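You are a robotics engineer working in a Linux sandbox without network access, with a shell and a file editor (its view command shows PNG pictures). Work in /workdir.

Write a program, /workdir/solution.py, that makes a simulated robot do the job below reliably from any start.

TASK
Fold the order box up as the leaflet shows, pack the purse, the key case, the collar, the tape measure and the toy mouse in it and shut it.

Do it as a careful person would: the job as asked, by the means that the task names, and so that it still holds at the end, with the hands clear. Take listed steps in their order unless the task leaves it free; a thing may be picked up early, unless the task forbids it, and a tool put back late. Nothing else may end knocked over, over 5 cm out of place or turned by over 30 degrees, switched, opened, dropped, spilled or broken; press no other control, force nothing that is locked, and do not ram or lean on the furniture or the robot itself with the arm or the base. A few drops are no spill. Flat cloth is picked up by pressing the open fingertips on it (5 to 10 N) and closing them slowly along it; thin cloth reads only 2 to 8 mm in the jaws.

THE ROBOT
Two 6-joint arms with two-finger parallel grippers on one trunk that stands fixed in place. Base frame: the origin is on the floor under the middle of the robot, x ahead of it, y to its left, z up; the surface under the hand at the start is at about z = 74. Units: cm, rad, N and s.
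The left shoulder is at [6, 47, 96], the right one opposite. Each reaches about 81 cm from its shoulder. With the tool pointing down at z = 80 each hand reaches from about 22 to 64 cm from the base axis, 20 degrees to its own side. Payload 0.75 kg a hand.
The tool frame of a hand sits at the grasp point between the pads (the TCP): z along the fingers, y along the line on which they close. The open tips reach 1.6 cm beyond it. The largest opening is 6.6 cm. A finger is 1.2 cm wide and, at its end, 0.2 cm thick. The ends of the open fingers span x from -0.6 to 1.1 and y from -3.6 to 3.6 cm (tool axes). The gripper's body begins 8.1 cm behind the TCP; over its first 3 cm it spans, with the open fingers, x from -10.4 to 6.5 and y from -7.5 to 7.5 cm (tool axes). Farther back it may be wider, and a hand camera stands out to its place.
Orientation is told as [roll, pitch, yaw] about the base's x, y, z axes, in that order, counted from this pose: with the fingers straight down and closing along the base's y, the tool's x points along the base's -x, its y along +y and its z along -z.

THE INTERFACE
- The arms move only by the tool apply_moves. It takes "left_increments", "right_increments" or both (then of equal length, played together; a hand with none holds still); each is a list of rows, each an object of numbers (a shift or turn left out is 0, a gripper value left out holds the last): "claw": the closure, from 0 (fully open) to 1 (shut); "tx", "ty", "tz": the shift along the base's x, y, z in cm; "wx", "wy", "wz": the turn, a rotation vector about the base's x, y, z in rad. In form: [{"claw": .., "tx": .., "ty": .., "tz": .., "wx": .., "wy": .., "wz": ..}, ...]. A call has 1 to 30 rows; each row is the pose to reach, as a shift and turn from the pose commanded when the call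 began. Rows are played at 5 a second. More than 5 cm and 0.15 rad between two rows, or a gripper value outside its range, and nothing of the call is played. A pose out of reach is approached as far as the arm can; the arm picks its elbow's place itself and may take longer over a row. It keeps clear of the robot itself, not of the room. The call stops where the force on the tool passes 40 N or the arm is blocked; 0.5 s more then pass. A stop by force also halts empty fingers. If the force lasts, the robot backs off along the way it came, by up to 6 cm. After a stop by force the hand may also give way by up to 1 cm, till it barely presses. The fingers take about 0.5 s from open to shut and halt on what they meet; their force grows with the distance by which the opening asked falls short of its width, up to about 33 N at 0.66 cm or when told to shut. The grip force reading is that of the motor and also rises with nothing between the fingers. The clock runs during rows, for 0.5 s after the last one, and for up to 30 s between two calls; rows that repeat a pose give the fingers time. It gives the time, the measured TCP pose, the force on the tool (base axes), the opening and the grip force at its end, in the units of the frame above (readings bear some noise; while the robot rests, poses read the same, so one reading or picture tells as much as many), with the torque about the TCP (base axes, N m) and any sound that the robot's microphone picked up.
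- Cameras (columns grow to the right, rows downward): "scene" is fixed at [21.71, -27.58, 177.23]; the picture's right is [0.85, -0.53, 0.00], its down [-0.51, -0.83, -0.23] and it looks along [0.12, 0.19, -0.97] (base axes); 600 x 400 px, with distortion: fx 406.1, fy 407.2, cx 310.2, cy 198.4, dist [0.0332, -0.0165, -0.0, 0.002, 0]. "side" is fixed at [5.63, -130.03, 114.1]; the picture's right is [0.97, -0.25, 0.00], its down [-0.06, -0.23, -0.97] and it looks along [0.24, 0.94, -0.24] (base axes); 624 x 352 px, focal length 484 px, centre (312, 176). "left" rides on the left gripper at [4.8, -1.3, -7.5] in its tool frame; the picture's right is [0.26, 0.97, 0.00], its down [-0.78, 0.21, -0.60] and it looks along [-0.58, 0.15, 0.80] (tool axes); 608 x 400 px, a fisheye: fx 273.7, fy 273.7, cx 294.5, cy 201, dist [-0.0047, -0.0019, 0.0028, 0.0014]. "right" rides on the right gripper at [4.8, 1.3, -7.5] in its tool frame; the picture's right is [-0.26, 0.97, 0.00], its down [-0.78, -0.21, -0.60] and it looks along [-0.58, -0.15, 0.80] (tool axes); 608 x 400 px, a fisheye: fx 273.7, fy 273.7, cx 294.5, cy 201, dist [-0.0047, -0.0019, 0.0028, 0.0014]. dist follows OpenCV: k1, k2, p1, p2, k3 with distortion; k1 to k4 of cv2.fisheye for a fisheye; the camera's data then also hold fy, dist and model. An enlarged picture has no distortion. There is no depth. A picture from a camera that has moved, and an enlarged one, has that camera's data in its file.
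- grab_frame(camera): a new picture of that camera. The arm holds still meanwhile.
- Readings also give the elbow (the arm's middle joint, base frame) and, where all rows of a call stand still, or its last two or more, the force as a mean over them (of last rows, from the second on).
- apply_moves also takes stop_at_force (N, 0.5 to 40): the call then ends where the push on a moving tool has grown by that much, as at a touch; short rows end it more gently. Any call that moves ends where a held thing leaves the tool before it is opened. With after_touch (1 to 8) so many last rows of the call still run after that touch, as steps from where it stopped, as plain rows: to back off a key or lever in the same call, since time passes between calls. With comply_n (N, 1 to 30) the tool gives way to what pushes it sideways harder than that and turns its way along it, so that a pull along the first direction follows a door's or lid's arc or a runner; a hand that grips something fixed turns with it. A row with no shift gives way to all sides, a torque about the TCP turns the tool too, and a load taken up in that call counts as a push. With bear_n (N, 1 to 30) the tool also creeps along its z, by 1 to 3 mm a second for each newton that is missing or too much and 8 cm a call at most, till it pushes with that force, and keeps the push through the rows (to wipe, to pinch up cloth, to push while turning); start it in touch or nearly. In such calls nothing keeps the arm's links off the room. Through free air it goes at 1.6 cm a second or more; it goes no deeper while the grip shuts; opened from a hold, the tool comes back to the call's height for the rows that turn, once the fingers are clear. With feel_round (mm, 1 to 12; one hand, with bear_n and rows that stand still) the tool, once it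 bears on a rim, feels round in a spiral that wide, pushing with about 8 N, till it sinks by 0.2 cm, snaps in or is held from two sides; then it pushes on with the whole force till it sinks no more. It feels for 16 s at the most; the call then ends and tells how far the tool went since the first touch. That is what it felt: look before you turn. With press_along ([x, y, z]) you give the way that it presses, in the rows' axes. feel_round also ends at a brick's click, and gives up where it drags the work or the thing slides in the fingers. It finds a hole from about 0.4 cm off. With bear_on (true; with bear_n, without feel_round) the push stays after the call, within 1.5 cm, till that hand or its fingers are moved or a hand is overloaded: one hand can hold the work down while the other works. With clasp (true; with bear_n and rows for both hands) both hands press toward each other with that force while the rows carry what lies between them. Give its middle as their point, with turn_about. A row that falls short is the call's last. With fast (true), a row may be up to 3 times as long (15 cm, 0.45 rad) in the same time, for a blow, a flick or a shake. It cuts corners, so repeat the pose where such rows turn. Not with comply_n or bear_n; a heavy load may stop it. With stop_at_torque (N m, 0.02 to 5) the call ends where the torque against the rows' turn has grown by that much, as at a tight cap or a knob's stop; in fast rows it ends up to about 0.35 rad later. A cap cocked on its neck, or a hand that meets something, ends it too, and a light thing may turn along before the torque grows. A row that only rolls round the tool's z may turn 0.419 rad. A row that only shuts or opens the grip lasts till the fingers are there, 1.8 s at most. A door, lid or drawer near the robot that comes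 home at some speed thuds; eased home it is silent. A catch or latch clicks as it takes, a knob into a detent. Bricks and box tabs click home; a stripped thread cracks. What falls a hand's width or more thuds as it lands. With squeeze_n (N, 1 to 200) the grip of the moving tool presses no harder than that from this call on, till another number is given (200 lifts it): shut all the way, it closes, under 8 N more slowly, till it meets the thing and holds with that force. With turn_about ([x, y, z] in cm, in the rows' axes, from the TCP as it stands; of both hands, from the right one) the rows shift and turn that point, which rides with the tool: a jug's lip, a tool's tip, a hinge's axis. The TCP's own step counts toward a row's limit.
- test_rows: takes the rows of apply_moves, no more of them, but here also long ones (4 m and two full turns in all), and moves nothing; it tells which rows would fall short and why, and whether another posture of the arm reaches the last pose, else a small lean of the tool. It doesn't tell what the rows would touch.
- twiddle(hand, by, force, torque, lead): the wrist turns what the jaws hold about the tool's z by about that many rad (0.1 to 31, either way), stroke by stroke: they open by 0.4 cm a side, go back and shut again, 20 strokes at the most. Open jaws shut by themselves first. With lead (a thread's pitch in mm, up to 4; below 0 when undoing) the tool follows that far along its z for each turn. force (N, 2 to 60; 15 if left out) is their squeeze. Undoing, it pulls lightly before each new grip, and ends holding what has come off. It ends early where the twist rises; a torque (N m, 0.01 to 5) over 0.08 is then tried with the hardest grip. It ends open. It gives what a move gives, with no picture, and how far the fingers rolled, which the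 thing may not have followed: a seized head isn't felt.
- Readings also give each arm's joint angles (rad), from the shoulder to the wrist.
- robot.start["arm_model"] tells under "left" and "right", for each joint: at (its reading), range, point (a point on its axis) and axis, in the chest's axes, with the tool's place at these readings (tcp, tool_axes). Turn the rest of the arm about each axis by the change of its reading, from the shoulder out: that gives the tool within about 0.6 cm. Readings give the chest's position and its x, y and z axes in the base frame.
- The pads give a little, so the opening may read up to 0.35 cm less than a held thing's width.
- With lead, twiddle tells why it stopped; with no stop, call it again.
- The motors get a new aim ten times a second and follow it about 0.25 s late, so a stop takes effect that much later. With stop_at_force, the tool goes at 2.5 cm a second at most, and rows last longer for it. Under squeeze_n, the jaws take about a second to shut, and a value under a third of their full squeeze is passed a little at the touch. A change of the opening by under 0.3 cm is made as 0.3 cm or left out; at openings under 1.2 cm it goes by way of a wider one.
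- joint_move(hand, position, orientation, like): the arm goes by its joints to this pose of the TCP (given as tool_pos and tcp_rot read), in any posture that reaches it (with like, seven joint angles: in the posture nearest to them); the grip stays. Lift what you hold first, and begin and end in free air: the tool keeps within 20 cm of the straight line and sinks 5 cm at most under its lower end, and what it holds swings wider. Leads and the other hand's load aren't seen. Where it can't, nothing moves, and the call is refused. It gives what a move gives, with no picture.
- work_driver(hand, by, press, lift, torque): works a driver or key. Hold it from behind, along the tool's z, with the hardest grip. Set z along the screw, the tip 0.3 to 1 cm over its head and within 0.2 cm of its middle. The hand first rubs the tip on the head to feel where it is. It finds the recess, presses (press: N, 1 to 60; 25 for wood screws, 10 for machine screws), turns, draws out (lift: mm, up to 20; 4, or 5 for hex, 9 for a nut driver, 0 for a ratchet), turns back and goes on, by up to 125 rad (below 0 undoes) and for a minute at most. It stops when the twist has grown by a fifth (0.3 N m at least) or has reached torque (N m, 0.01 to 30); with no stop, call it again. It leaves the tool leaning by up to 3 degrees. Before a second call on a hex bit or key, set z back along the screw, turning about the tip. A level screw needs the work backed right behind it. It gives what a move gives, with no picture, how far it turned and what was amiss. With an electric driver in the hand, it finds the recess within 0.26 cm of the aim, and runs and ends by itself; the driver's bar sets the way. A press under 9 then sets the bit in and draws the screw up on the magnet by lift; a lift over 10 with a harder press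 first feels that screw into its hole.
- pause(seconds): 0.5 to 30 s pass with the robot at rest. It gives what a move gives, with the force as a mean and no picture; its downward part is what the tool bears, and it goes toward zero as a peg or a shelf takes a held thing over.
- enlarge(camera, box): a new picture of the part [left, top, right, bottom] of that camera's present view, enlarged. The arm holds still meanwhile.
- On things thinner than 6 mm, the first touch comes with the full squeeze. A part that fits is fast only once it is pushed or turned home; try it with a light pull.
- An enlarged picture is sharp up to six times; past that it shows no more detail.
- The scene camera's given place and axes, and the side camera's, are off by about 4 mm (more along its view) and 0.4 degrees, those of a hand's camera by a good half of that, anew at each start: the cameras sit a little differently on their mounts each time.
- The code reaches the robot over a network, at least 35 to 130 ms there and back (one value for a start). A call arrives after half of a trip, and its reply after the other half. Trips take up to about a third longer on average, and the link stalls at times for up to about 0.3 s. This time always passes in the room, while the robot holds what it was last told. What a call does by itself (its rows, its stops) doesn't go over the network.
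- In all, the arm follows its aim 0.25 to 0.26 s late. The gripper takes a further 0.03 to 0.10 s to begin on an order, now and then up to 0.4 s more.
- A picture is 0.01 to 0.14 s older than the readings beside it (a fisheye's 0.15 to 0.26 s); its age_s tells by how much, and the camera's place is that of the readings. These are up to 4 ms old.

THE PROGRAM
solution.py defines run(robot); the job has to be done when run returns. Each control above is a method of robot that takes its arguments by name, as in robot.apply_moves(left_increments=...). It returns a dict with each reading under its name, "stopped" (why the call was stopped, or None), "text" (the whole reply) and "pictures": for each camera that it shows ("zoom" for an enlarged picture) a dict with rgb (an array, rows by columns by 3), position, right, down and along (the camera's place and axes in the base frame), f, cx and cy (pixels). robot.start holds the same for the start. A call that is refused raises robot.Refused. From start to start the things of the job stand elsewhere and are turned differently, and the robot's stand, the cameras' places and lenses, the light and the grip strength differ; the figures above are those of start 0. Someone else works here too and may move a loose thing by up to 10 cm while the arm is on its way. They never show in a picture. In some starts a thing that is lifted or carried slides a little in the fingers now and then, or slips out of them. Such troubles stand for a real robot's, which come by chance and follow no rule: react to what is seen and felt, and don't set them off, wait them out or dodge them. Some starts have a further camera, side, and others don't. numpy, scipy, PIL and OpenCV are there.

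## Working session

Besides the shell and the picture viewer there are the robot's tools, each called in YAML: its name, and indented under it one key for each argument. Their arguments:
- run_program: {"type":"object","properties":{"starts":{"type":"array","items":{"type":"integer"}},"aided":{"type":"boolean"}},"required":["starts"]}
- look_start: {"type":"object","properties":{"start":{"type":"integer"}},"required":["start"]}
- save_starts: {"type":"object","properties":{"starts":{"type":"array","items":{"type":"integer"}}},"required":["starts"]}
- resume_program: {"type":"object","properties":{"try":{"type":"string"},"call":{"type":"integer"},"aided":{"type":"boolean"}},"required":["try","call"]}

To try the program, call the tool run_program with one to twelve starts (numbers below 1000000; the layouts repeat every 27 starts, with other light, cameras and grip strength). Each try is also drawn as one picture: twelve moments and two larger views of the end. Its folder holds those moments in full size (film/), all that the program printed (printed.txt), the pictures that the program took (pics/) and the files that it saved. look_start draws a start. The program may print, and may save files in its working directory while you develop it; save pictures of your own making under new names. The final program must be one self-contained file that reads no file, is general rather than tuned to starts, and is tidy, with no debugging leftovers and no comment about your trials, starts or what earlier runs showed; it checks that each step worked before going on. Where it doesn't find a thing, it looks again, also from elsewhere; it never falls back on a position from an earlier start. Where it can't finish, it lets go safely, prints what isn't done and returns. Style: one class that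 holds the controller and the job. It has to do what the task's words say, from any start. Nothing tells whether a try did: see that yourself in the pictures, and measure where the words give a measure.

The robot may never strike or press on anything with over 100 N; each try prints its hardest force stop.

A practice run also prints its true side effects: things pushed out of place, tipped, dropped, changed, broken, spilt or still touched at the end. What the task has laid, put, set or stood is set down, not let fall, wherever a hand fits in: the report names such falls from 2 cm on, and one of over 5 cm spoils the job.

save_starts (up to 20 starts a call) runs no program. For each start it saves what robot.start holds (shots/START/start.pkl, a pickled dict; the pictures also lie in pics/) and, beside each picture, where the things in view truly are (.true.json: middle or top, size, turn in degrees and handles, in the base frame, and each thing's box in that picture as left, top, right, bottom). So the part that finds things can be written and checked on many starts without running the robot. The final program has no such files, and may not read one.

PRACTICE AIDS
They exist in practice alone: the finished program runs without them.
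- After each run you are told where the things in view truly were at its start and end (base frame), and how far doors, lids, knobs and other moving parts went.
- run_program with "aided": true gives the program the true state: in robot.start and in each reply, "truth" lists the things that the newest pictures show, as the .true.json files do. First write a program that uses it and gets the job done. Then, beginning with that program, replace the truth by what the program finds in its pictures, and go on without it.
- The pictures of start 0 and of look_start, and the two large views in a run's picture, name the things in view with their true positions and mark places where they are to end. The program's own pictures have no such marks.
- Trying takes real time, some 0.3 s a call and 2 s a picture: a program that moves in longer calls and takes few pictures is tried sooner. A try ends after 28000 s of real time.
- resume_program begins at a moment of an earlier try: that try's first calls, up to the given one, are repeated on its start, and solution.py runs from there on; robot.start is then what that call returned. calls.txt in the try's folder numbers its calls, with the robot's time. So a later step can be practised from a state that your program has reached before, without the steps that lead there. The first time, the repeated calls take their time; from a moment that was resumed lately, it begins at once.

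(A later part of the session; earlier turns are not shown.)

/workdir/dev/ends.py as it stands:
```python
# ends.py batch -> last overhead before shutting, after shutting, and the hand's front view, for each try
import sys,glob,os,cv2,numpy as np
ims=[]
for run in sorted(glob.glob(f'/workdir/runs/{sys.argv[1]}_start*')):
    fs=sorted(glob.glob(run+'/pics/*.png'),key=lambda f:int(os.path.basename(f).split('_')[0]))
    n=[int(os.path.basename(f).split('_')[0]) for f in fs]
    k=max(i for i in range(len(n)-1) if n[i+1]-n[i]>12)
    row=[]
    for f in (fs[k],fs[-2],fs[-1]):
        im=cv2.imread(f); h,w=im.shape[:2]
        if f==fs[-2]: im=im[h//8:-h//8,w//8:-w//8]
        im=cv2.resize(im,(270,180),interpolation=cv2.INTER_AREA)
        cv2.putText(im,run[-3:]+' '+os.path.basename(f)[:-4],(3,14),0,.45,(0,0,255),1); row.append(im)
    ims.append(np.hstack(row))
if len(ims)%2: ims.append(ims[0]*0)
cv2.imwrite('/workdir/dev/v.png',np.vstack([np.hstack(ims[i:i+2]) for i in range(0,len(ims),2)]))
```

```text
truly, parts that move: order box right side turns from 90 (shut) to 0 (open) degrees: 0 at the start, 0 to 150.1 on the way, 89.8 at the end; order box right front ear turns from 90 (shut) to 0 (open) degrees: -0 at the start, -27.7 to 153.8 on the way, 89.6 at the end; order box front wall turns from 90 (shut) to 0 (open) degrees: -0 at the start, -0.2 to 90.5 on the way, 89.5 at the end; order box wall top turns from 90 (shut) to 0 (open) degrees: -0 at the start, -0.2 to 99.1 on the way, 88.3 at the end; order box inner wall turns from 90 (shut) to 0 (open) degrees: -0 at the start, -0.2 to 106 on the way, 91 at the end; order box right back ear turns from 90 (shut) to 0 (open) degrees: 0 at the start, -27.7 to 153.5 on the way, 89.5 at the end; order box back wall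 turns from 90 (shut) to 0 (open) degrees: -0 at the start, -0.3 to 90.5 on the way, 87.9 at the end; order box left side turns from 90 (shut) to 0 (open) degrees: -0 at the start, -0 to 151 on the way, 89.8 at the end
Trying again, as the toy mouse is not in the fingers.
The box is folded, packed and shut.

start 178: the program ran to its end; ended at 1227 s after 562 calls; force stops 0; side effects: none; picture: runs/130_start178/film.png
truly, at the start (base frame, cm): order box middle [35.0, 6.0, 74.1], turned 176.0 degrees; purse middle [32.0, 28.5, 75.1], turned -114.0 degrees; order box inside top [34.9, 5.9, 74.2], turned 176.0 degrees; key case middle [53.2, 26.2, 74.9], turned -47.0 degrees; collar middle [23.5, 28.0, 74.8], turned -140.0 degrees; tape measure middle [46.1, 23.9, 75.0], turned 107.0 degrees; toy mouse middle [65.9, 20.5, 74.9], turned -165.0 degrees; brass e type middle [36.8, 35.0, 75.1], turned -90.0 degrees; brass h type middle [28.8, 40.5, 75.1], turned -90.0 degrees; brass paw type middle [28.8, 35.0, 75.1], turned -90.0 degrees; brass s type middle [44.8, 35.0, 75.1], turned -90.0 degrees; order box back wall middle [34.1, -5.2, 74.1], turned to -0.0 degrees (shut 90.0, open 0.0); order box right back ear middle [22.4, -4.2, 74.1], turned to 0.0 degrees (shut 90.0, open 0.0); order box right side middle [23.2, 6.8, 74.1], turned to -0.0 degrees (shut 90.0, open 0.0); thumb nut middle [28.8, 49.0, 74.8], turned -90.0 degrees; type holder middle [42.8, 54.5, 76.0], turned -90.0 degrees
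truly, at the end (base frame, cm): order box middle [38.7, 4.9, 74.1], turned -180.0 degrees; purse middle [33.7, 1.5, 75.1], turned -98.0 degrees; order box inside top [38.7, 4.8, 74.2], turned -180.0 degrees; key case middle [43.1, 1.6, 75.1], turned 0.0 degrees; collar middle [33.9, 7.7, 75.0], turned 160.0 degrees; tape measure middle [42.7, 8.0, 75.0], turned 118.0 degrees; oil bottle middle [22.3, -58.3, 77.9], turned -90.0 degrees; thumb nut middle [28.8, 49.0, 74.8], turned -90.0 degrees; brass h type middle [28.8, 40.5, 75.1], turned -90.0 degrees; brass paw type middle [28.8, 35.0, 75.1], turned -90.0 degrees; end stop middle [28.8, 58.2, 74.7], turned -90.0 degrees; dubbin tin middle [22.3, -65.5, 75.4], turned -90.0 degrees; brass e type middle [36.8, 35.0, 75.1], turned -90.0 degrees; type holder middle [42.8, 54.5, 76.0], turned -90.0 degrees; brass s type middle [44.8, 35.0, 75.1], turned -90.0 degrees; wooden care box middle [42.8, -70.5, 75.3], turned -90.0 degrees
truly, parts that move: order box back wall turns from 90 (shut) to 0 (open) degrees: -0 at the start, -0.3 to 90.5 on the way, 87.9 at the end; order box right back ear turns from 90 (shut) to 0 (open) degrees: 0 at the start, -27.7 to 156.2 on the way, 89.5 at the end; order box right side turns from 90 (shut) to 0 (open) degrees: -0 at the start, -0 to 149.8 on the way, 89.8 at the end; order box right front ear turns from 90 (shut) to 0 (open) degrees: -0 at the start, -27.7 to 153.6 on the way, 89.6 at the end; order box front wall turns from 90 (shut) to 0 (open) degrees: -0 at the start, -0.2 to 90.5 on the way, 89.5 at the end; order box wall top turns from 90 (shut) to 0 (open) degrees: -0 at the start, -0.1 to 100.2 on the way, 88 at the end; order box inner wall turns from 90 (shut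) to 0 (open) degrees: -0 at the start, -0.2 to 106.7 on the way, 91.2 at the end; order box left front ear turns from 90 (shut) to 0 (open) degrees: -0 at the start, -39.5 to 154.4 on the way, 89.6 at the end
The box is folded, packed and shut.

start 179: the program ran to its end; ended at 1234 s after 591 calls; force stops 0; side effects: none; picture: runs/130_start179/film.png
truly, at the start (base frame, cm): order box middle [36.7, -12.0, 74.1], turned 179.0 degrees; purse middle [52.9, 22.5, 74.9], turned -103.0 degrees; order box inside top [36.7, -12.1, 74.2], turned 179.0 degrees; key case middle [40.6, 23.7, 74.9], turned -102.0 degrees; collar middle [29.9, 16.7, 74.8], turned -131.0 degrees; tape measure middle [48.5, 12.8, 74.8], turned -75.0 degrees; toy mouse middle [57.5, 11.9, 74.9], turned 166.0 degrees; order box front wall middle [37.0, -0.8, 74.1], turned to -0.0 degrees (shut 90.0, open 0.0); brass e type middle [41.8, 30.0, 75.1], turned -90.0 degrees; order box right side middle [24.9, -11.7, 74.1], turned to -0.0 degrees (shut 90.0, open 0.0); brass s type middle [49.8, 30.0, 75.1], turned -90.0 degrees; order box wall top middle [37.0, 2.1, 74.1], turned to -0.0 degrees (shut 90.0, open 0.0); order box right front ear middle [25.2, -0.6, 74.1], turned to -0.0 degrees (shut 90.0, open 0.0); order box inner wall middle [37.1, 5.0, 74.1], turned to -0.0 degrees (shut 90.0, open 0.0); brass h type middle [33.8, 35.5, 75.1], turned -90.0 degrees; brass paw type middle [33.8, 30.0, 75.1], turned -90.0 degrees
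truly, at the end (base frame, cm): order box middle [39.2, 5.1, 74.1], turned -180.0 degrees; purse middle [35.0, 2.3, 75.1], turned 2.0 degrees; order box inside top [39.2, 5.0, 74.2], turned -180.0 degrees; key case middle [43.4, 2.1, 75.1], turned 180.0 degrees; collar middle [34.8, 8.2, 75.0], turned -143.0 degrees; tape measure middle [43.8, 7.9, 75.0], turned -64.0 degrees; toy mouse middle [38.9, 5.2, 75.1], turned 89.0 degrees; oil bottle middle [27.3, -63.3, 77.9], turned -90.0 degrees; thumb nut middle [33.8, 44.0, 74.8], turned -90.0 degrees; end stop middle [33.8, 53.2, 74.7], turned -90.0 degrees; brass h type middle [33.8, 35.5, 75.1], turned -90.0 degrees; brass paw type middle [33.8, 30.0, 75.1], turned -90.0 degrees; dubbin tin middle [27.3, -70.5, 75.4], turned -90.0 degrees; type holder middle [47.8, 49.5, 76.0], turned -90.0 degrees; brass e type middle [41.8, 30.0, 75.1], turned -90.0 degrees; brass s type middle [49.8, 30.0, 75.1], turned -90.0 degrees
truly, parts that move: order box front wall turns from 90 (shut) to 0 (open) degrees: -0 at the start, -0.2 to 90.5 on the way, 89.5 at the end; order box right side turns from 90 (shut) to 0 (open) degrees: -0 at the start, -0 to 147.4 on the way, 89.5 at the end; order box wall top turns from 90 (shut) to 0 (open) degrees: -0 at the start, -0.2 to 98.6 on the way, 87.5 at the end; order box right front ear turns from 90 (shut) to 0 (open) degrees: -0 at the start, -23.3 to 152 on the way, 89.6 at the end; order box inner wall turns from 90 (shut) to 0 (open) degrees: -0 at the start, -0.1 to 105.1 on the way, 91.8 at the end; order box left side turns from 90 (shut) to 0 (open) degrees: -0 at the start, -0 to 153.7 on the way, 89.7 at the end; order box lid flap turns from 90 (shut) to 0 (open) degrees: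 0 at the start, 0 to 121.7 on the way, 86.3 at the end; order box right lid wing turns from 90 (shut) to 0 (open) degrees: 0 at the start, 0 to 158 on the way, 92.5 at the end
The box is folded, packed and shut.

start 190: the program ran to its end; ended at 1387 s after 660 calls; force stops 0; side effects: none; picture: runs/130_start190/film.png
truly, at the start (base frame, cm): order box middle [41.8, -13.6, 74.1], turned 172.0 degrees; purse middle [39.9, 24.5, 74.9], turned 84.0 degrees; order box inside top [41.8, -13.7, 74.2], turned 172.0 degrees; key case middle [36.7, 15.0, 74.9], turned -86.0 degrees; collar middle [45.4, 12.2, 74.8], turned 109.0 degrees; tape measure middle [69.5, 20.0, 74.8], turned 81.0 degrees; toy mouse middle [56.5, 14.2, 74.9], turned 86.0 degrees; brass e type middle [41.8, 30.0, 75.1], turned -90.0 degrees; brass s type middle [49.8, 30.0, 75.1], turned -90.0 degrees; brass paw type middle [33.8, 30.0, 75.1], turned -90.0 degrees; brass h type middle [33.8, 35.5, 75.1], turned -90.0 degrees; thumb nut middle [33.8, 44.0, 74.8], turned -90.0 degrees; type holder middle [47.8, 49.5, 76.0], turned -90.0 degrees; order box right side middle [30.1, -12.0, 74.1], turned to 0.0 degrees (shut 90.0, open 0.0); order box right front ear middle [31.7, -0.9, 74.1], turned to -0.0 degrees (shut 90.0, open 0.0); end stop middle [33.8, 53.2, 74.7], turned -90.0 degrees
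truly, at the end (base frame, cm): order box middle [38.2, 5.6, 74.1], turned -179.0 degrees; purse middle [33.4, 2.4, 75.1], turned 91.0 degrees; order box inside top [38.3, 5.5, 74.2], turned -179.0 degrees; key case middle [42.3, 2.7, 75.1], turned -179.0 degrees; collar middle [33.7, 8.5, 75.0], turned 117.0 degrees; tape measure middle [42.2, 8.5, 75.0], turned 79.0 degrees; toy mouse middle [38.0, 5.8, 75.1], turned 95.0 degrees; oil bottle middle [27.3, -63.3, 77.9], turned -90.0 degrees; thumb nut middle [33.8, 44.0, 74.8], turned -90.0 degrees; end stop middle [33.8, 53.2, 74.7], turned -90.0 degrees; brass h type middle [33.8, 35.5, 75.1], turned -90.0 degrees; brass paw type middle [33.8, 30.0, 75.1], turned -90.0 degrees; dubbin tin middle [27.3, -70.5, 75.4], turned -90.0 degrees; type holder middle [47.8, 49.5, 76.0], turned -90.0 degrees; brass e type middle [41.8, 30.0, 75.1], turned -90.0 degrees; brass s type middle [49.8, 30.0, 75.1], turned -90.0 degrees
truly, parts that move: order box right side turns from 90 (shut) to 0 (open) degrees: 0 at the start, 0 to 149.4 on the way, 89.7 at the end; order box right front ear turns from 90 (shut) to 0 (open) degrees: -0 at the start, -27.7 to 155.7 on the way, 89.6 at the end; order box lid flap turns from 90 (shut) to 0 (open) degrees: 0 at the start, 0 to 123.2 on the way, 86.1 at the end; order box right lid wing turns from 90 (shut) to 0 (open) degrees: 0 at the start, 0 to 159.1 on the way, 93.3 at the end; order box wall top turns from 90 (shut) to 0 (open) degrees: -0 at the start, -0.2 to 100 on the way, 88.7 at the end; order box front wall turns from 90 (shut) to 0 (open) degrees: -0 at the start, -0.2 to 90.5 on the way, 89.5 at the end; order box inner wall turns from 90 (shut) to 0 (open) degrees: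 -0 at the start, -0.2 to 97 on the way, 90.5 at the end; order box left front ear turns from 90 (shut) to 0 (open) degrees: -0 at the start, -31.1 to 153.2 on the way, 89.6 at the end
Trying again, as the key case is not in the fingers.
The box is folded, packed and shut.

start 192: the program ran to its end; ended at 1414 s after 679 calls; force stops 1, the hardest at 45 N; side effects: none; picture: runs/130_start192/film.png
truly, at the start (base frame, cm): order box middle [45.4, -16.3, 74.1], turned 158.0 degrees; purse middle [25.3, -0.6, 74.9], turned -91.0 degrees; order box inside top [45.4, -16.4, 74.2], turned 158.0 degrees; key case middle [36.3, 4.8, 74.9], turned -8.0 degrees; collar middle [40.8, 20.3, 74.8], turned -110.0 degrees; tape measure middle [42.3, 12.5, 74.8], turned 33.0 degrees; toy mouse middle [51.5, 21.5, 74.9], turned -121.0 degrees; brass paw type middle [28.8, 30.0, 75.1], turned -90.0 degrees; brass e type middle [36.8, 30.0, 75.1], turned -90.0 degrees; order box right side middle [34.5, -11.9, 74.1], turned to -0.0 degrees (shut 90.0, open 0.0); order box right front ear middle [38.6, -1.6, 74.1], turned to -0.0 degrees (shut 90.0, open 0.0); brass s type middle [44.8, 30.0, 75.1], turned -90.0 degrees; brass h type middle [28.8, 35.5, 75.1], turned -90.0 degrees; order box right back ear middle [30.4, -22.2, 74.1], turned to 0.0 degrees (shut 90.0, open 0.0); order box front wall middle [49.6, -5.9, 74.1], turned to -0.0 degrees (shut 90.0, open 0.0); order box inner wall middle [51.8, -0.5, 74.1], turned to -0.0 degrees (shut 90.0, open 0.0)
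truly, at the end (base frame, cm): order box middle [37.9, 5.7, 74.1], turned -178.0 degrees; purse middle [33.4, 3.0, 75.1], turned 2.0 degrees; order box inside top [37.9, 5.6, 74.2], turned -178.0 degrees; key case middle [42.0, 2.7, 75.1], turned 1.0 degrees; collar middle [33.1, 8.8, 75.0], turned -107.0 degrees; tape measure middle [41.7, 8.5, 75.0], turned 88.0 degrees; toy mouse middle [37.5, 6.4, 75.1], turned -88.0 degrees; thumb nut middle [28.8, 44.0, 74.8], turned -90.0 degrees; oil bottle middle [22.3, -63.3, 77.9], turned -90.0 degrees; end stop middle [28.8, 53.2, 74.7], turned -90.0 degrees; brass h type middle [28.8, 35.5, 75.1], turned -90.0 degrees; brass paw type middle [28.8, 30.0, 75.1], turned -90.0 degrees; type holder middle [42.8, 49.5, 76.0], turned -90.0 degrees; dubbin tin middle [22.3, -70.5, 75.4], turned -90.0 degrees; brass e type middle [36.8, 30.0, 75.1], turned -90.0 degrees; brass s type middle [44.8, 30.0, 75.1], turned -90.0 degrees
truly, parts that move: order box right side turns from 90 (shut) to 0 (open) degrees: -0 at the start, -0 to 151 on the way, 89.5 at the end; order box right front ear turns from 90 (shut) to 0 (open) degrees: -0 at the start, -32.1 to 154.8 on the way, 89.6 at the end; order box right back ear turns from 90 (shut) to 0 (open) degrees: 0 at the start, -32 to 150 on the way, 89.5 at the end; order box front wall turns from 90 (shut) to 0 (open) degrees: -0 at the start, -0.1 to 90.6 on the way, 89.5 at the end; order box inner wall turns from 90 (shut) to 0 (open) degrees: -0 at the start, -0.2 to 105.4 on the way, 90.9 at the end; order box lid flap turns from 90 (shut) to 0 (open) degrees: 0 at the start, 0 to 114.6 on the way, 86.4 at the end; order box wall top turns from 90 (shut) to 0 (open) degrees: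 -0 at the start, -0.2 to 101.5 on the way, 88.4 at the end; order box left front ear turns from 90 (shut) to 0 (open) degrees: -0 at the start, -27.7 to 154.4 on the way, 89.6 at the end
The box is folded, packed and shut.

start 193: the program ran to its end; ended at 1361 s after 648 calls; force stops 1, the hardest at 43 N; side effects: none; picture: runs/130_start193/film.png
truly, at the start (base frame, cm): order box middle [42.6, -7.2, 74.1], turned 177.0 degrees; purse middle [69.6, 16.9, 74.9], turned -94.0 degrees; order box inside top [42.6, -7.3, 74.2], turned 177.0 degrees; key case middle [57.1, 29.5, 74.9], turned 137.0 degrees; collar middle [30.9, 17.5, 74.8], turned 144.0 degrees; tape measure middle [48.4, 18.5, 74.8], turned -140.0 degrees; toy mouse middle [58.8, 14.4, 74.9], turned -17.0 degrees; order box right side middle [30.8, -6.6, 74.1], turned to 0.0 degrees (shut 90.0, open 0.0); order box right front ear middle [31.4, 4.5, 74.1], turned to -0.0 degrees (shut 90.0, open 0.0); order box front wall middle [43.2, 4.0, 74.1], turned to -0.0 degrees (shut 90.0, open 0.0); order box wall top middle [43.3, 6.9, 74.1], turned to -0.0 degrees (shut 90.0, open 0.0); order box right back ear middle [30.3, -17.7, 74.1], turned to 0.0 degrees (shut 90.0, open 0.0); order box inner wall middle [43.5, 9.8, 74.1], turned to -0.0 degrees (shut 90.0, open 0.0); order box back wall middle [42.0, -18.4, 74.1], turned to -0.0 degrees (shut 90.0, open 0.0); brass paw type middle [33.8, 30.0, 75.1], turned -90.0 degrees; order box left side middle [54.4, -7.8, 74.1], turned to 0.0 degrees (shut 90.0, open 0.0)
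truly, at the end (base frame, cm): order box middle [38.9, 4.9, 74.1], turned -179.0 degrees; purse middle [33.5, 1.7, 75.1], turned -89.0 degrees; order box inside top [38.9, 4.8, 74.2], turned -179.0 degrees; key case middle [43.5, 1.9, 75.1], turned -180.0 degrees; collar middle [34.2, 7.7, 75.0], turned -153.0 degrees; tape measure middle [42.5, 7.9, 75.0], turned -169.0 degrees; toy mouse middle [38.6, 5.1, 75.1], turned -93.0 degrees; oil bottle middle [27.3, -63.3, 77.9], turned -90.0 degrees; thumb nut middle [33.8, 44.0, 74.8], turned -90.0 degrees; end stop middle [33.8, 53.2, 74.7], turned -90.0 degrees; brass h type middle [33.8, 35.5, 75.1], turned -90.0 degrees; brass paw type middle [33.8, 30.0, 75.1], turned -90.0 degrees; dubbin tin middle [27.3, -70.5, 75.4], turned -90.0 degrees; type holder middle [47.8, 49.5, 76.0], turned -90.0 degrees; brass e type middle [41.8, 30.0, 75.1], turned -90.0 degrees; brass s type middle [49.8, 30.0, 75.1], turned -90.0 degrees
truly, parts that move: order box right side turns from 90 (shut) to 0 (open) degrees: 0 at the start, 0 to 151.7 on the way, 89.8 at the end; order box right front ear turns from 90 (shut) to 0 (open) degrees: -0 at the start, -35.6 to 154.8 on the way, 89.6 at the end; order box front wall turns from 90 (shut) to 0 (open) degrees: -0 at the start, -0.2 to 90.5 on the way, 89.5 at the end; order box wall top turns from 90 (shut) to 0 (open) degrees: -0 at the start, -0.2 to 101 on the way, 88.2 at the end; order box right back ear turns from 90 (shut) to 0 (open) degrees: 0 at the start, -35.5 to 152.9 on the way, 89.5 at the end; order box inner wall turns from 90 (shut) to 0 (open) degrees: -0 at the start, -0.3 to 98.2 on the way, 91 at the end; order box back wall turns from 90 (shut) to 0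 (open) degrees: -0 at the start, -0.4 to 90.5 on the way, 87.9 at the end; order box left side turns from 90 (shut) to 0 (open) degrees: 0 at the start, 0 to 149.8 on the way, 89.8 at the end
Trying again, as a move was stopped: stopped in row 2 (right hand): the force on the tool passed its limit at 43 N (the readings are from after the stop); the commanded pose is now the measured one.
The box is folded, packed and shut.
```

```bash
cd /workdir; python3 dev/ends.py 130; python3 - <<'E'
import re,glob
for d in sorted(glob.glob('/workdir/runs/130_*')):
    c=''.join({'apply_moves':'a','enlarge':'e','grab_frame':'g','pause':'p','joint_move':'J'}.get(l.split()[-1],'?') for l in open(d+'/calls.txt'))
    runs=[len(re.findall('a{7}e',m[0])) for m in re.finditer(r'(?<=e)(a{7}e(ge)?)+',c)]
    print(d[-3:],runs,[m.start()+1 for m in re.finditer('J',c)][2:])
    if d[-3:] in('159','192','193'): print('   ',re.sub('a{4,}',lambda m:f'<{len(m[0])}>',c[70:]))
E
```

```text
159 [1, 1, 1, 1] [197, 201, 383, 392]
    g<10>eeag<10>eeag<10>eeeeeee<7>e<22>e<7>e<20>e<20>JaeeJ<7>e<21>e<21>gae<7>e<19>eeeeeee<8>pagae<4>pagae<4>pagae<4>pagae<9>pagae<4>pagaeaaeeeeee<6>p<15>J<4>gaeaJaeeeeee<7>e<7>pagae<4>pagae<4>pagae<9>paaagaeaaapagaeaaeeag<10>eeeeag<6>eeag<10>eeeeag<10>eeeeag<10>eeeeag<10>eeeeeeeeeeee<19>paaaeeaga
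160 [2, 1, 1, 1, 2] [424, 433]
161 [1, 1, 1, 1, 1] [405, 414]
174 [2, 1, 1, 1, 1] [368, 377]
175 [2, 1, 1, 1, 2] [404, 413]
176 [2, 1, 1, 1, 1] [402, 411]
177 [2, 1, 1, 1, 1, 1] [396, 405]
178 [2, 2, 1, 1, 1] [363, 372]
179 [1, 1, 1, 1, 1, 1] [392, 401]
190 [3, 1, 1, 1, 1, 1, 1] [451, 460]
192 [2, 1, 1, 1, 1, 1, 2] [460, 469]
    eeeag<10>eeag<10>eeag<10>eeeeeee<7>ege<7>e<22>e<7>e<20>gae<20>e<7>e<22>gae<7>e<22>e<7>e<22>gae<22>e<7>e<20>eeeeeee<7>pagae<4>pagae<4>pagae<4>pagae<9>pagae<4>pagaeaaeeeeee<6>p<14>J<4>gaeaJaeeeeee<7>e<7>e<6>pagae<4>pagaeaaapagae<9>paaagaeaaapagaeaaeeag<10>eeeeag<10>eeeeag<10>eeeeag<10>eeeeag<10>eeeeeeeeag<11>eeeeee<19>paaaeeaga
193 [2, 1, 1, 1, 1, 1, 1] [224, 228, 450, 459]
    aegeeeeeeee<7>e<7>e<21>e<7>e<19>gae<7>e<20>e<18>gae<24>JaeeJ<7>e<18>gae<7>e<21>gae<7>e<20>gae<7>e<21>eeeeeee<8>pagae<4>pagae<4>pagae<4>pagae<9>pagae<4>pagaeaaeeeeee<6>p<15>J<4>gaeaJaeeeeee<7>e<7>pagae<4>pagae<4>pagae<9>paaagaeaaapagaeaaeeag<10>eeeeag<10>eeeeag<10>eeeeag<10>eeeeag<10>eeeeeeeeeeee<19>paaaeeaga
```

View /workdir/dev/v.png

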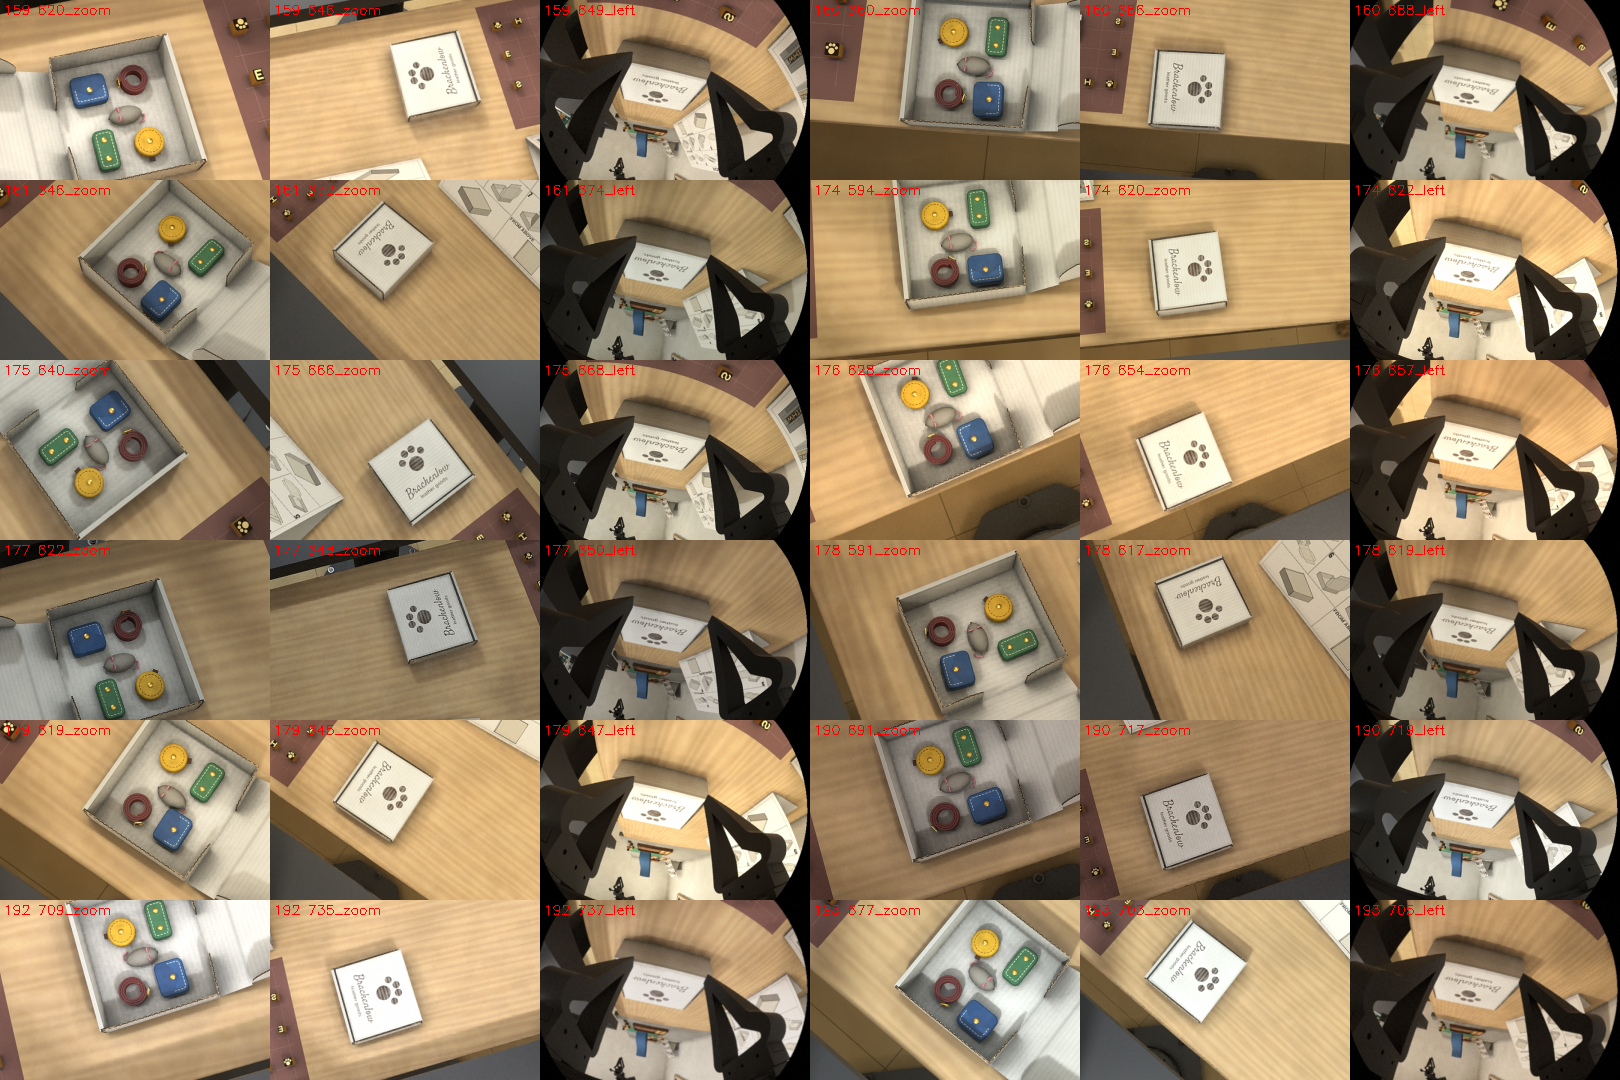

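run_program:
  starts: [180,181,182,183,184,185,189,191,194,196,198,200]

```text
start 180: the program ran to its end; ended at 1227 s after 584 calls; force stops 0; side effects: none; picture: runs/131_start180/film.png
truly, at the start (base frame, cm): order box middle [37.7, -15.0, 74.1], turned -154.0 degrees; purse middle [31.1, 17.7, 74.9], turned 163.0 degrees; order box inside top [37.7, -15.1, 74.2], turned -154.0 degrees; key case middle [40.7, 11.8, 74.9], turned 55.0 degrees; collar middle [21.9, 24.6, 74.8], turned 128.0 degrees; tape measure middle [50.5, 14.4, 74.8], turned 176.0 degrees; toy mouse middle [64.3, 16.8, 74.9], turned -2.0 degrees; brass e type middle [36.8, 25.0, 75.1], turned -90.0 degrees; brass s type middle [44.8, 25.0, 75.1], turned -90.0 degrees; brass h type middle [28.8, 30.5, 75.1], turned -90.0 degrees; brass paw type middle [28.8, 25.0, 75.1], turned -90.0 degrees; order box front wall middle [32.9, -5.0, 74.1], turned to -0.0 degrees (shut 90.0, open 0.0); order box wall top middle [31.6, -2.3, 74.1], turned to -0.0 degrees (shut 90.0, open 0.0); order box inner wall middle [30.3, 0.3, 74.1], turned to -0.0 degrees (shut 90.0, open 0.0); thumb nut middle [28.8, 39.0, 74.8], turned -90.0 degrees; order box right front ear middle [22.2, -10.1, 74.1], turned to -0.0 degrees (shut 90.0, open 0.0)
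truly, at the end (base frame, cm): order box middle [38.5, 5.8, 74.1], turned -180.0 degrees; purse middle [33.5, 2.8, 75.1], turned -179.0 degrees; order box inside top [38.5, 5.7, 74.2], turned -180.0 degrees; key case middle [42.7, 2.9, 75.1], turned 0.0 degrees; collar middle [34.2, 8.9, 75.0], turned 129.0 degrees; tape measure middle [42.3, 8.8, 75.0], turned -179.0 degrees; toy mouse middle [38.2, 6.1, 75.1], turned -92.0 degrees; end stop middle [28.8, 48.2, 74.7], turned -90.0 degrees; thumb nut middle [28.8, 39.0, 74.8], turned -90.0 degrees; oil bottle middle [22.3, -68.3, 77.9], turned -90.0 degrees; brass h type middle [28.8, 30.5, 75.1], turned -90.0 degrees; type holder middle [42.8, 44.5, 76.0], turned -90.0 degrees; brass paw type middle [28.8, 25.0, 75.1], turned -90.0 degrees; dubbin tin middle [22.3, -75.5, 75.4], turned -90.0 degrees; brass e type middle [36.8, 25.0, 75.1], turned -90.0 degrees; brass s type middle [44.8, 25.0, 75.1], turned -90.0 degrees
truly, parts that move: order box front wall turns from 90 (shut) to 0 (open) degrees: -0 at the start, -0.2 to 90.5 on the way, 89.5 at the end; order box wall top turns from 90 (shut) to 0 (open) degrees: -0 at the start, -0.2 to 100.6 on the way, 87.7 at the end; order box inner wall turns from 90 (shut) to 0 (open) degrees: -0 at the start, -0.2 to 106.5 on the way, 91.5 at the end; order box right front ear turns from 90 (shut) to 0 (open) degrees: -0 at the start, -39.8 to 155 on the way, 89.6 at the end; order box right lid wing turns from 90 (shut) to 0 (open) degrees: 0 at the start, 0 to 161.2 on the way, 94 at the end; order box left front ear turns from 90 (shut) to 0 (open) degrees: -0 at the start, -33.5 to 152.2 on the way, 89.6 at the end; order box right side turns from 90 (shut) to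 0 (open) degrees: -0 at the start, -0 to 152.6 on the way, 89.8 at the end; order box left side turns from 90 (shut) to 0 (open) degrees: -0 at the start, -0 to 151.4 on the way, 89.9 at the end
The box is folded, packed and shut.

start 181: the program ran to its end; ended at 1424 s after 661 calls; force stops 0; side effects: none; picture: runs/131_start181/film.png
truly, at the start (base frame, cm): order box middle [40.3, -15.5, 74.1], turned -176.0 degrees; purse middle [61.7, 9.2, 74.9], turned 176.0 degrees; order box inside top [40.3, -15.6, 74.2], turned -176.0 degrees; key case middle [37.3, 10.4, 74.9], turned -8.0 degrees; collar middle [24.5, 4.7, 74.8], turned -133.0 degrees; tape measure middle [51.9, 10.2, 74.8], turned 99.0 degrees; toy mouse middle [60.1, -6.5, 74.9], turned -5.0 degrees; order box right side middle [28.5, -16.3, 74.1], turned to 0.0 degrees (shut 90.0, open 0.0); order box back wall middle [41.1, -26.7, 74.1], turned to -0.0 degrees (shut 90.0, open 0.0); order box right back ear middle [29.3, -27.4, 74.1], turned to 0.0 degrees (shut 90.0, open 0.0); order box front wall middle [39.6, -4.4, 74.1], turned to -0.0 degrees (shut 90.0, open 0.0); order box left side middle [52.1, -14.7, 74.1], turned to 0.0 degrees (shut 90.0, open 0.0); brass paw type middle [33.8, 20.0, 75.1], turned -90.0 degrees; order box right front ear middle [27.8, -5.2, 74.1], turned to -0.0 degrees (shut 90.0, open 0.0); order box wall top middle [39.4, -1.4, 74.1], turned to -0.0 degrees (shut 90.0, open 0.0); brass e type middle [41.8, 20.0, 75.1], turned -90.0 degrees
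truly, at the end (base frame, cm): order box middle [38.3, 5.4, 74.1], turned -179.0 degrees; purse middle [32.8, 2.4, 75.1], turned -180.0 degrees; order box inside top [38.3, 5.3, 74.2], turned -179.0 degrees; key case middle [43.0, 2.4, 75.1], turned 1.0 degrees; tape measure middle [42.2, 8.7, 75.0], turned 172.0 degrees; toy mouse middle [38.0, 5.4, 75.1], turned -89.0 degrees; end stop middle [33.8, 43.2, 74.7], turned -90.0 degrees; thumb nut middle [33.8, 34.0, 74.8], turned -90.0 degrees; oil bottle middle [27.3, -73.3, 77.9], turned -90.0 degrees; brass h type middle [33.8, 25.5, 75.1], turned -90.0 degrees; type holder middle [47.8, 39.5, 76.0], turned -90.0 degrees; brass paw type middle [33.8, 20.0, 75.1], turned -90.0 degrees; dubbin tin middle [27.3, -80.5, 75.4], turned -90.0 degrees; brass e type middle [41.8, 20.0, 75.1], turned -90.0 degrees; order box wall top middle [38.2, 13.7, 79.5], turned to 87.9 degrees (shut 90.0, open 0.0); order box right front ear middle [32.1, 13.6, 76.8], turned to 89.6 degrees (shut 90.0, open 0.0)
truly, parts that move: order box right side turns from 90 (shut) to 0 (open) degrees: 0 at the start, 0 to 149.5 on the way, 89.7 at the end; order box back wall turns from 90 (shut) to 0 (open) degrees: -0 at the start, -0.2 to 90.5 on the way, 87.9 at the end; order box right back ear turns from 90 (shut) to 0 (open) degrees: 0 at the start, -27.7 to 155.4 on the way, 89.5 at the end; order box front wall turns from 90 (shut) to 0 (open) degrees: -0 at the start, -0.2 to 90.5 on the way, 89.5 at the end; order box left side turns from 90 (shut) to 0 (open) degrees: 0 at the start, 0 to 150.5 on the way, 89.8 at the end; order box right front ear turns from 90 (shut) to 0 (open) degrees: -0 at the start, -27.7 to 156.3 on the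 way, 89.6 at the end; order box wall top turns from 90 (shut) to 0 (open) degrees: -0 at the start, -0.1 to 98.7 on the way, 87.9 at the end; order box left back ear turns from 90 (shut) to 0 (open) degrees: 0 at the start, -28.9 to 152.4 on the way, 89.5 at the end
Trying again, as a move was stopped: stopped in row 11 (left hand): the held thing left the tool; the commanded pose is now the measured one.
The box is folded, packed and shut.

start 182: the program ran to its end; ended at 1335 s after 624 calls; force stops 0; side effects: none; picture: runs/131_start182/film.png
truly, at the start (base frame, cm): order box middle [45.4, 0.0, 74.1], turned -173.0 degrees; purse middle [52.1, 26.6, 74.9], turned 91.0 degrees; order box inside top [45.5, -0.1, 74.2], turned -173.0 degrees; key case middle [36.6, 23.7, 74.9], turned 36.0 degrees; collar middle [25.6, 13.0, 74.8], turned 126.0 degrees; tape measure middle [23.9, -6.4, 74.8], turned 127.0 degrees; toy mouse middle [65.0, 21.2, 74.9], turned 100.0 degrees; brass e type middle [36.8, 30.0, 75.1], turned -90.0 degrees; brass s type middle [44.8, 30.0, 75.1], turned -90.0 degrees; brass paw type middle [28.8, 30.0, 75.1], turned -90.0 degrees; order box inner wall middle [43.2, 16.9, 74.1], turned to -0.0 degrees (shut 90.0, open 0.0); brass h type middle [28.8, 35.5, 75.1], turned -90.0 degrees; order box wall top middle [43.6, 14.0, 74.1], turned to -0.0 degrees (shut 90.0, open 0.0); order box front wall middle [44.0, 11.1, 74.1], turned to -0.0 degrees (shut 90.0, open 0.0); order box right front ear middle [32.3, 9.6, 74.1], turned to -0.0 degrees (shut 90.0, open 0.0); thumb nut middle [28.8, 44.0, 74.8], turned -90.0 degrees
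truly, at the end (base frame, cm): order box middle [39.3, 4.8, 74.1], turned -180.0 degrees; purse middle [34.1, 1.8, 75.1], turned 12.0 degrees; order box inside top [39.3, 4.7, 74.2], turned -180.0 degrees; key case middle [43.8, 1.7, 75.1], turned -1.0 degrees; collar middle [34.7, 7.7, 75.0], turned 139.0 degrees; tape measure middle [43.1, 7.9, 75.0], turned 138.0 degrees; toy mouse middle [38.8, 5.0, 75.1], turned 92.0 degrees; thumb nut middle [28.8, 44.0, 74.8], turned -90.0 degrees; oil bottle middle [22.3, -63.3, 77.9], turned -90.0 degrees; end stop middle [28.8, 53.2, 74.7], turned -90.0 degrees; brass h type middle [28.8, 35.5, 75.1], turned -90.0 degrees; brass paw type middle [28.8, 30.0, 75.1], turned -90.0 degrees; type holder middle [42.8, 49.5, 76.0], turned -90.0 degrees; brass e type middle [36.8, 30.0, 75.1], turned -90.0 degrees; dubbin tin middle [22.3, -70.5, 75.4], turned -90.0 degrees; brass s type middle [44.8, 30.0, 75.1], turned -90.0 degrees
truly, parts that move: order box inner wall turns from 90 (shut) to 0 (open) degrees: -0 at the start, -0.1 to 98.8 on the way, 91 at the end; order box wall top turns from 90 (shut) to 0 (open) degrees: -0 at the start, -0.3 to 100.9 on the way, 88.2 at the end; order box front wall turns from 90 (shut) to 0 (open) degrees: -0 at the start, -0.2 to 90.5 on the way, 89.5 at the end; order box right front ear turns from 90 (shut) to 0 (open) degrees: -0 at the start, -36.7 to 154.2 on the way, 89.6 at the end; order box right side turns from 90 (shut) to 0 (open) degrees: 0 at the start, 0 to 152 on the way, 90.1 at the end; order box left front ear turns from 90 (shut) to 0 (open) degrees: -0 at the start, -27.7 to 152 on the way, 89.6 at the end; order box left side turns from 90 (shut) to 0 (open)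 degrees: 0 at the start, 0 to 150.2 on the way, 89.1 at the end; order box right back ear turns from 90 (shut) to 0 (open) degrees: 0 at the start, -36.6 to 152.4 on the way, 89.5 at the end
The box is folded, packed and shut.

start 183: the program ran to its end; ended at 1331 s after 631 calls; force stops 0; side effects: none; picture: runs/131_start183/film.png
truly, at the start (base frame, cm): order box middle [43.3, -11.5, 74.1], turned 166.0 degrees; purse middle [48.7, 18.1, 74.9], turned 61.0 degrees; order box inside top [43.3, -11.7, 74.2], turned 166.0 degrees; key case middle [38.7, 12.2, 74.9], turned 180.0 degrees; collar middle [31.6, 18.6, 74.8], turned 93.0 degrees; tape measure middle [57.2, 22.8, 74.8], turned 12.0 degrees; toy mouse middle [61.9, 15.1, 74.9], turned -55.0 degrees; brass e type middle [41.8, 30.0, 75.1], turned -90.0 degrees; brass paw type middle [33.8, 30.0, 75.1], turned -90.0 degrees; order box right side middle [31.8, -8.8, 74.1], turned to 0.0 degrees (shut 90.0, open 0.0); brass s type middle [49.8, 30.0, 75.1], turned -90.0 degrees; order box right front ear middle [34.5, 2.1, 74.1], turned to -0.0 degrees (shut 90.0, open 0.0); brass h type middle [33.8, 35.5, 75.1], turned -90.0 degrees; order box inner wall middle [47.3, 5.0, 74.1], turned to -0.0 degrees (shut 90.0, open 0.0); order box right back ear middle [29.2, -19.5, 74.1], turned to 0.0 degrees (shut 90.0, open 0.0); order box front wall middle [45.9, -0.7, 74.1], turned to -0.0 degrees (shut 90.0, open 0.0)
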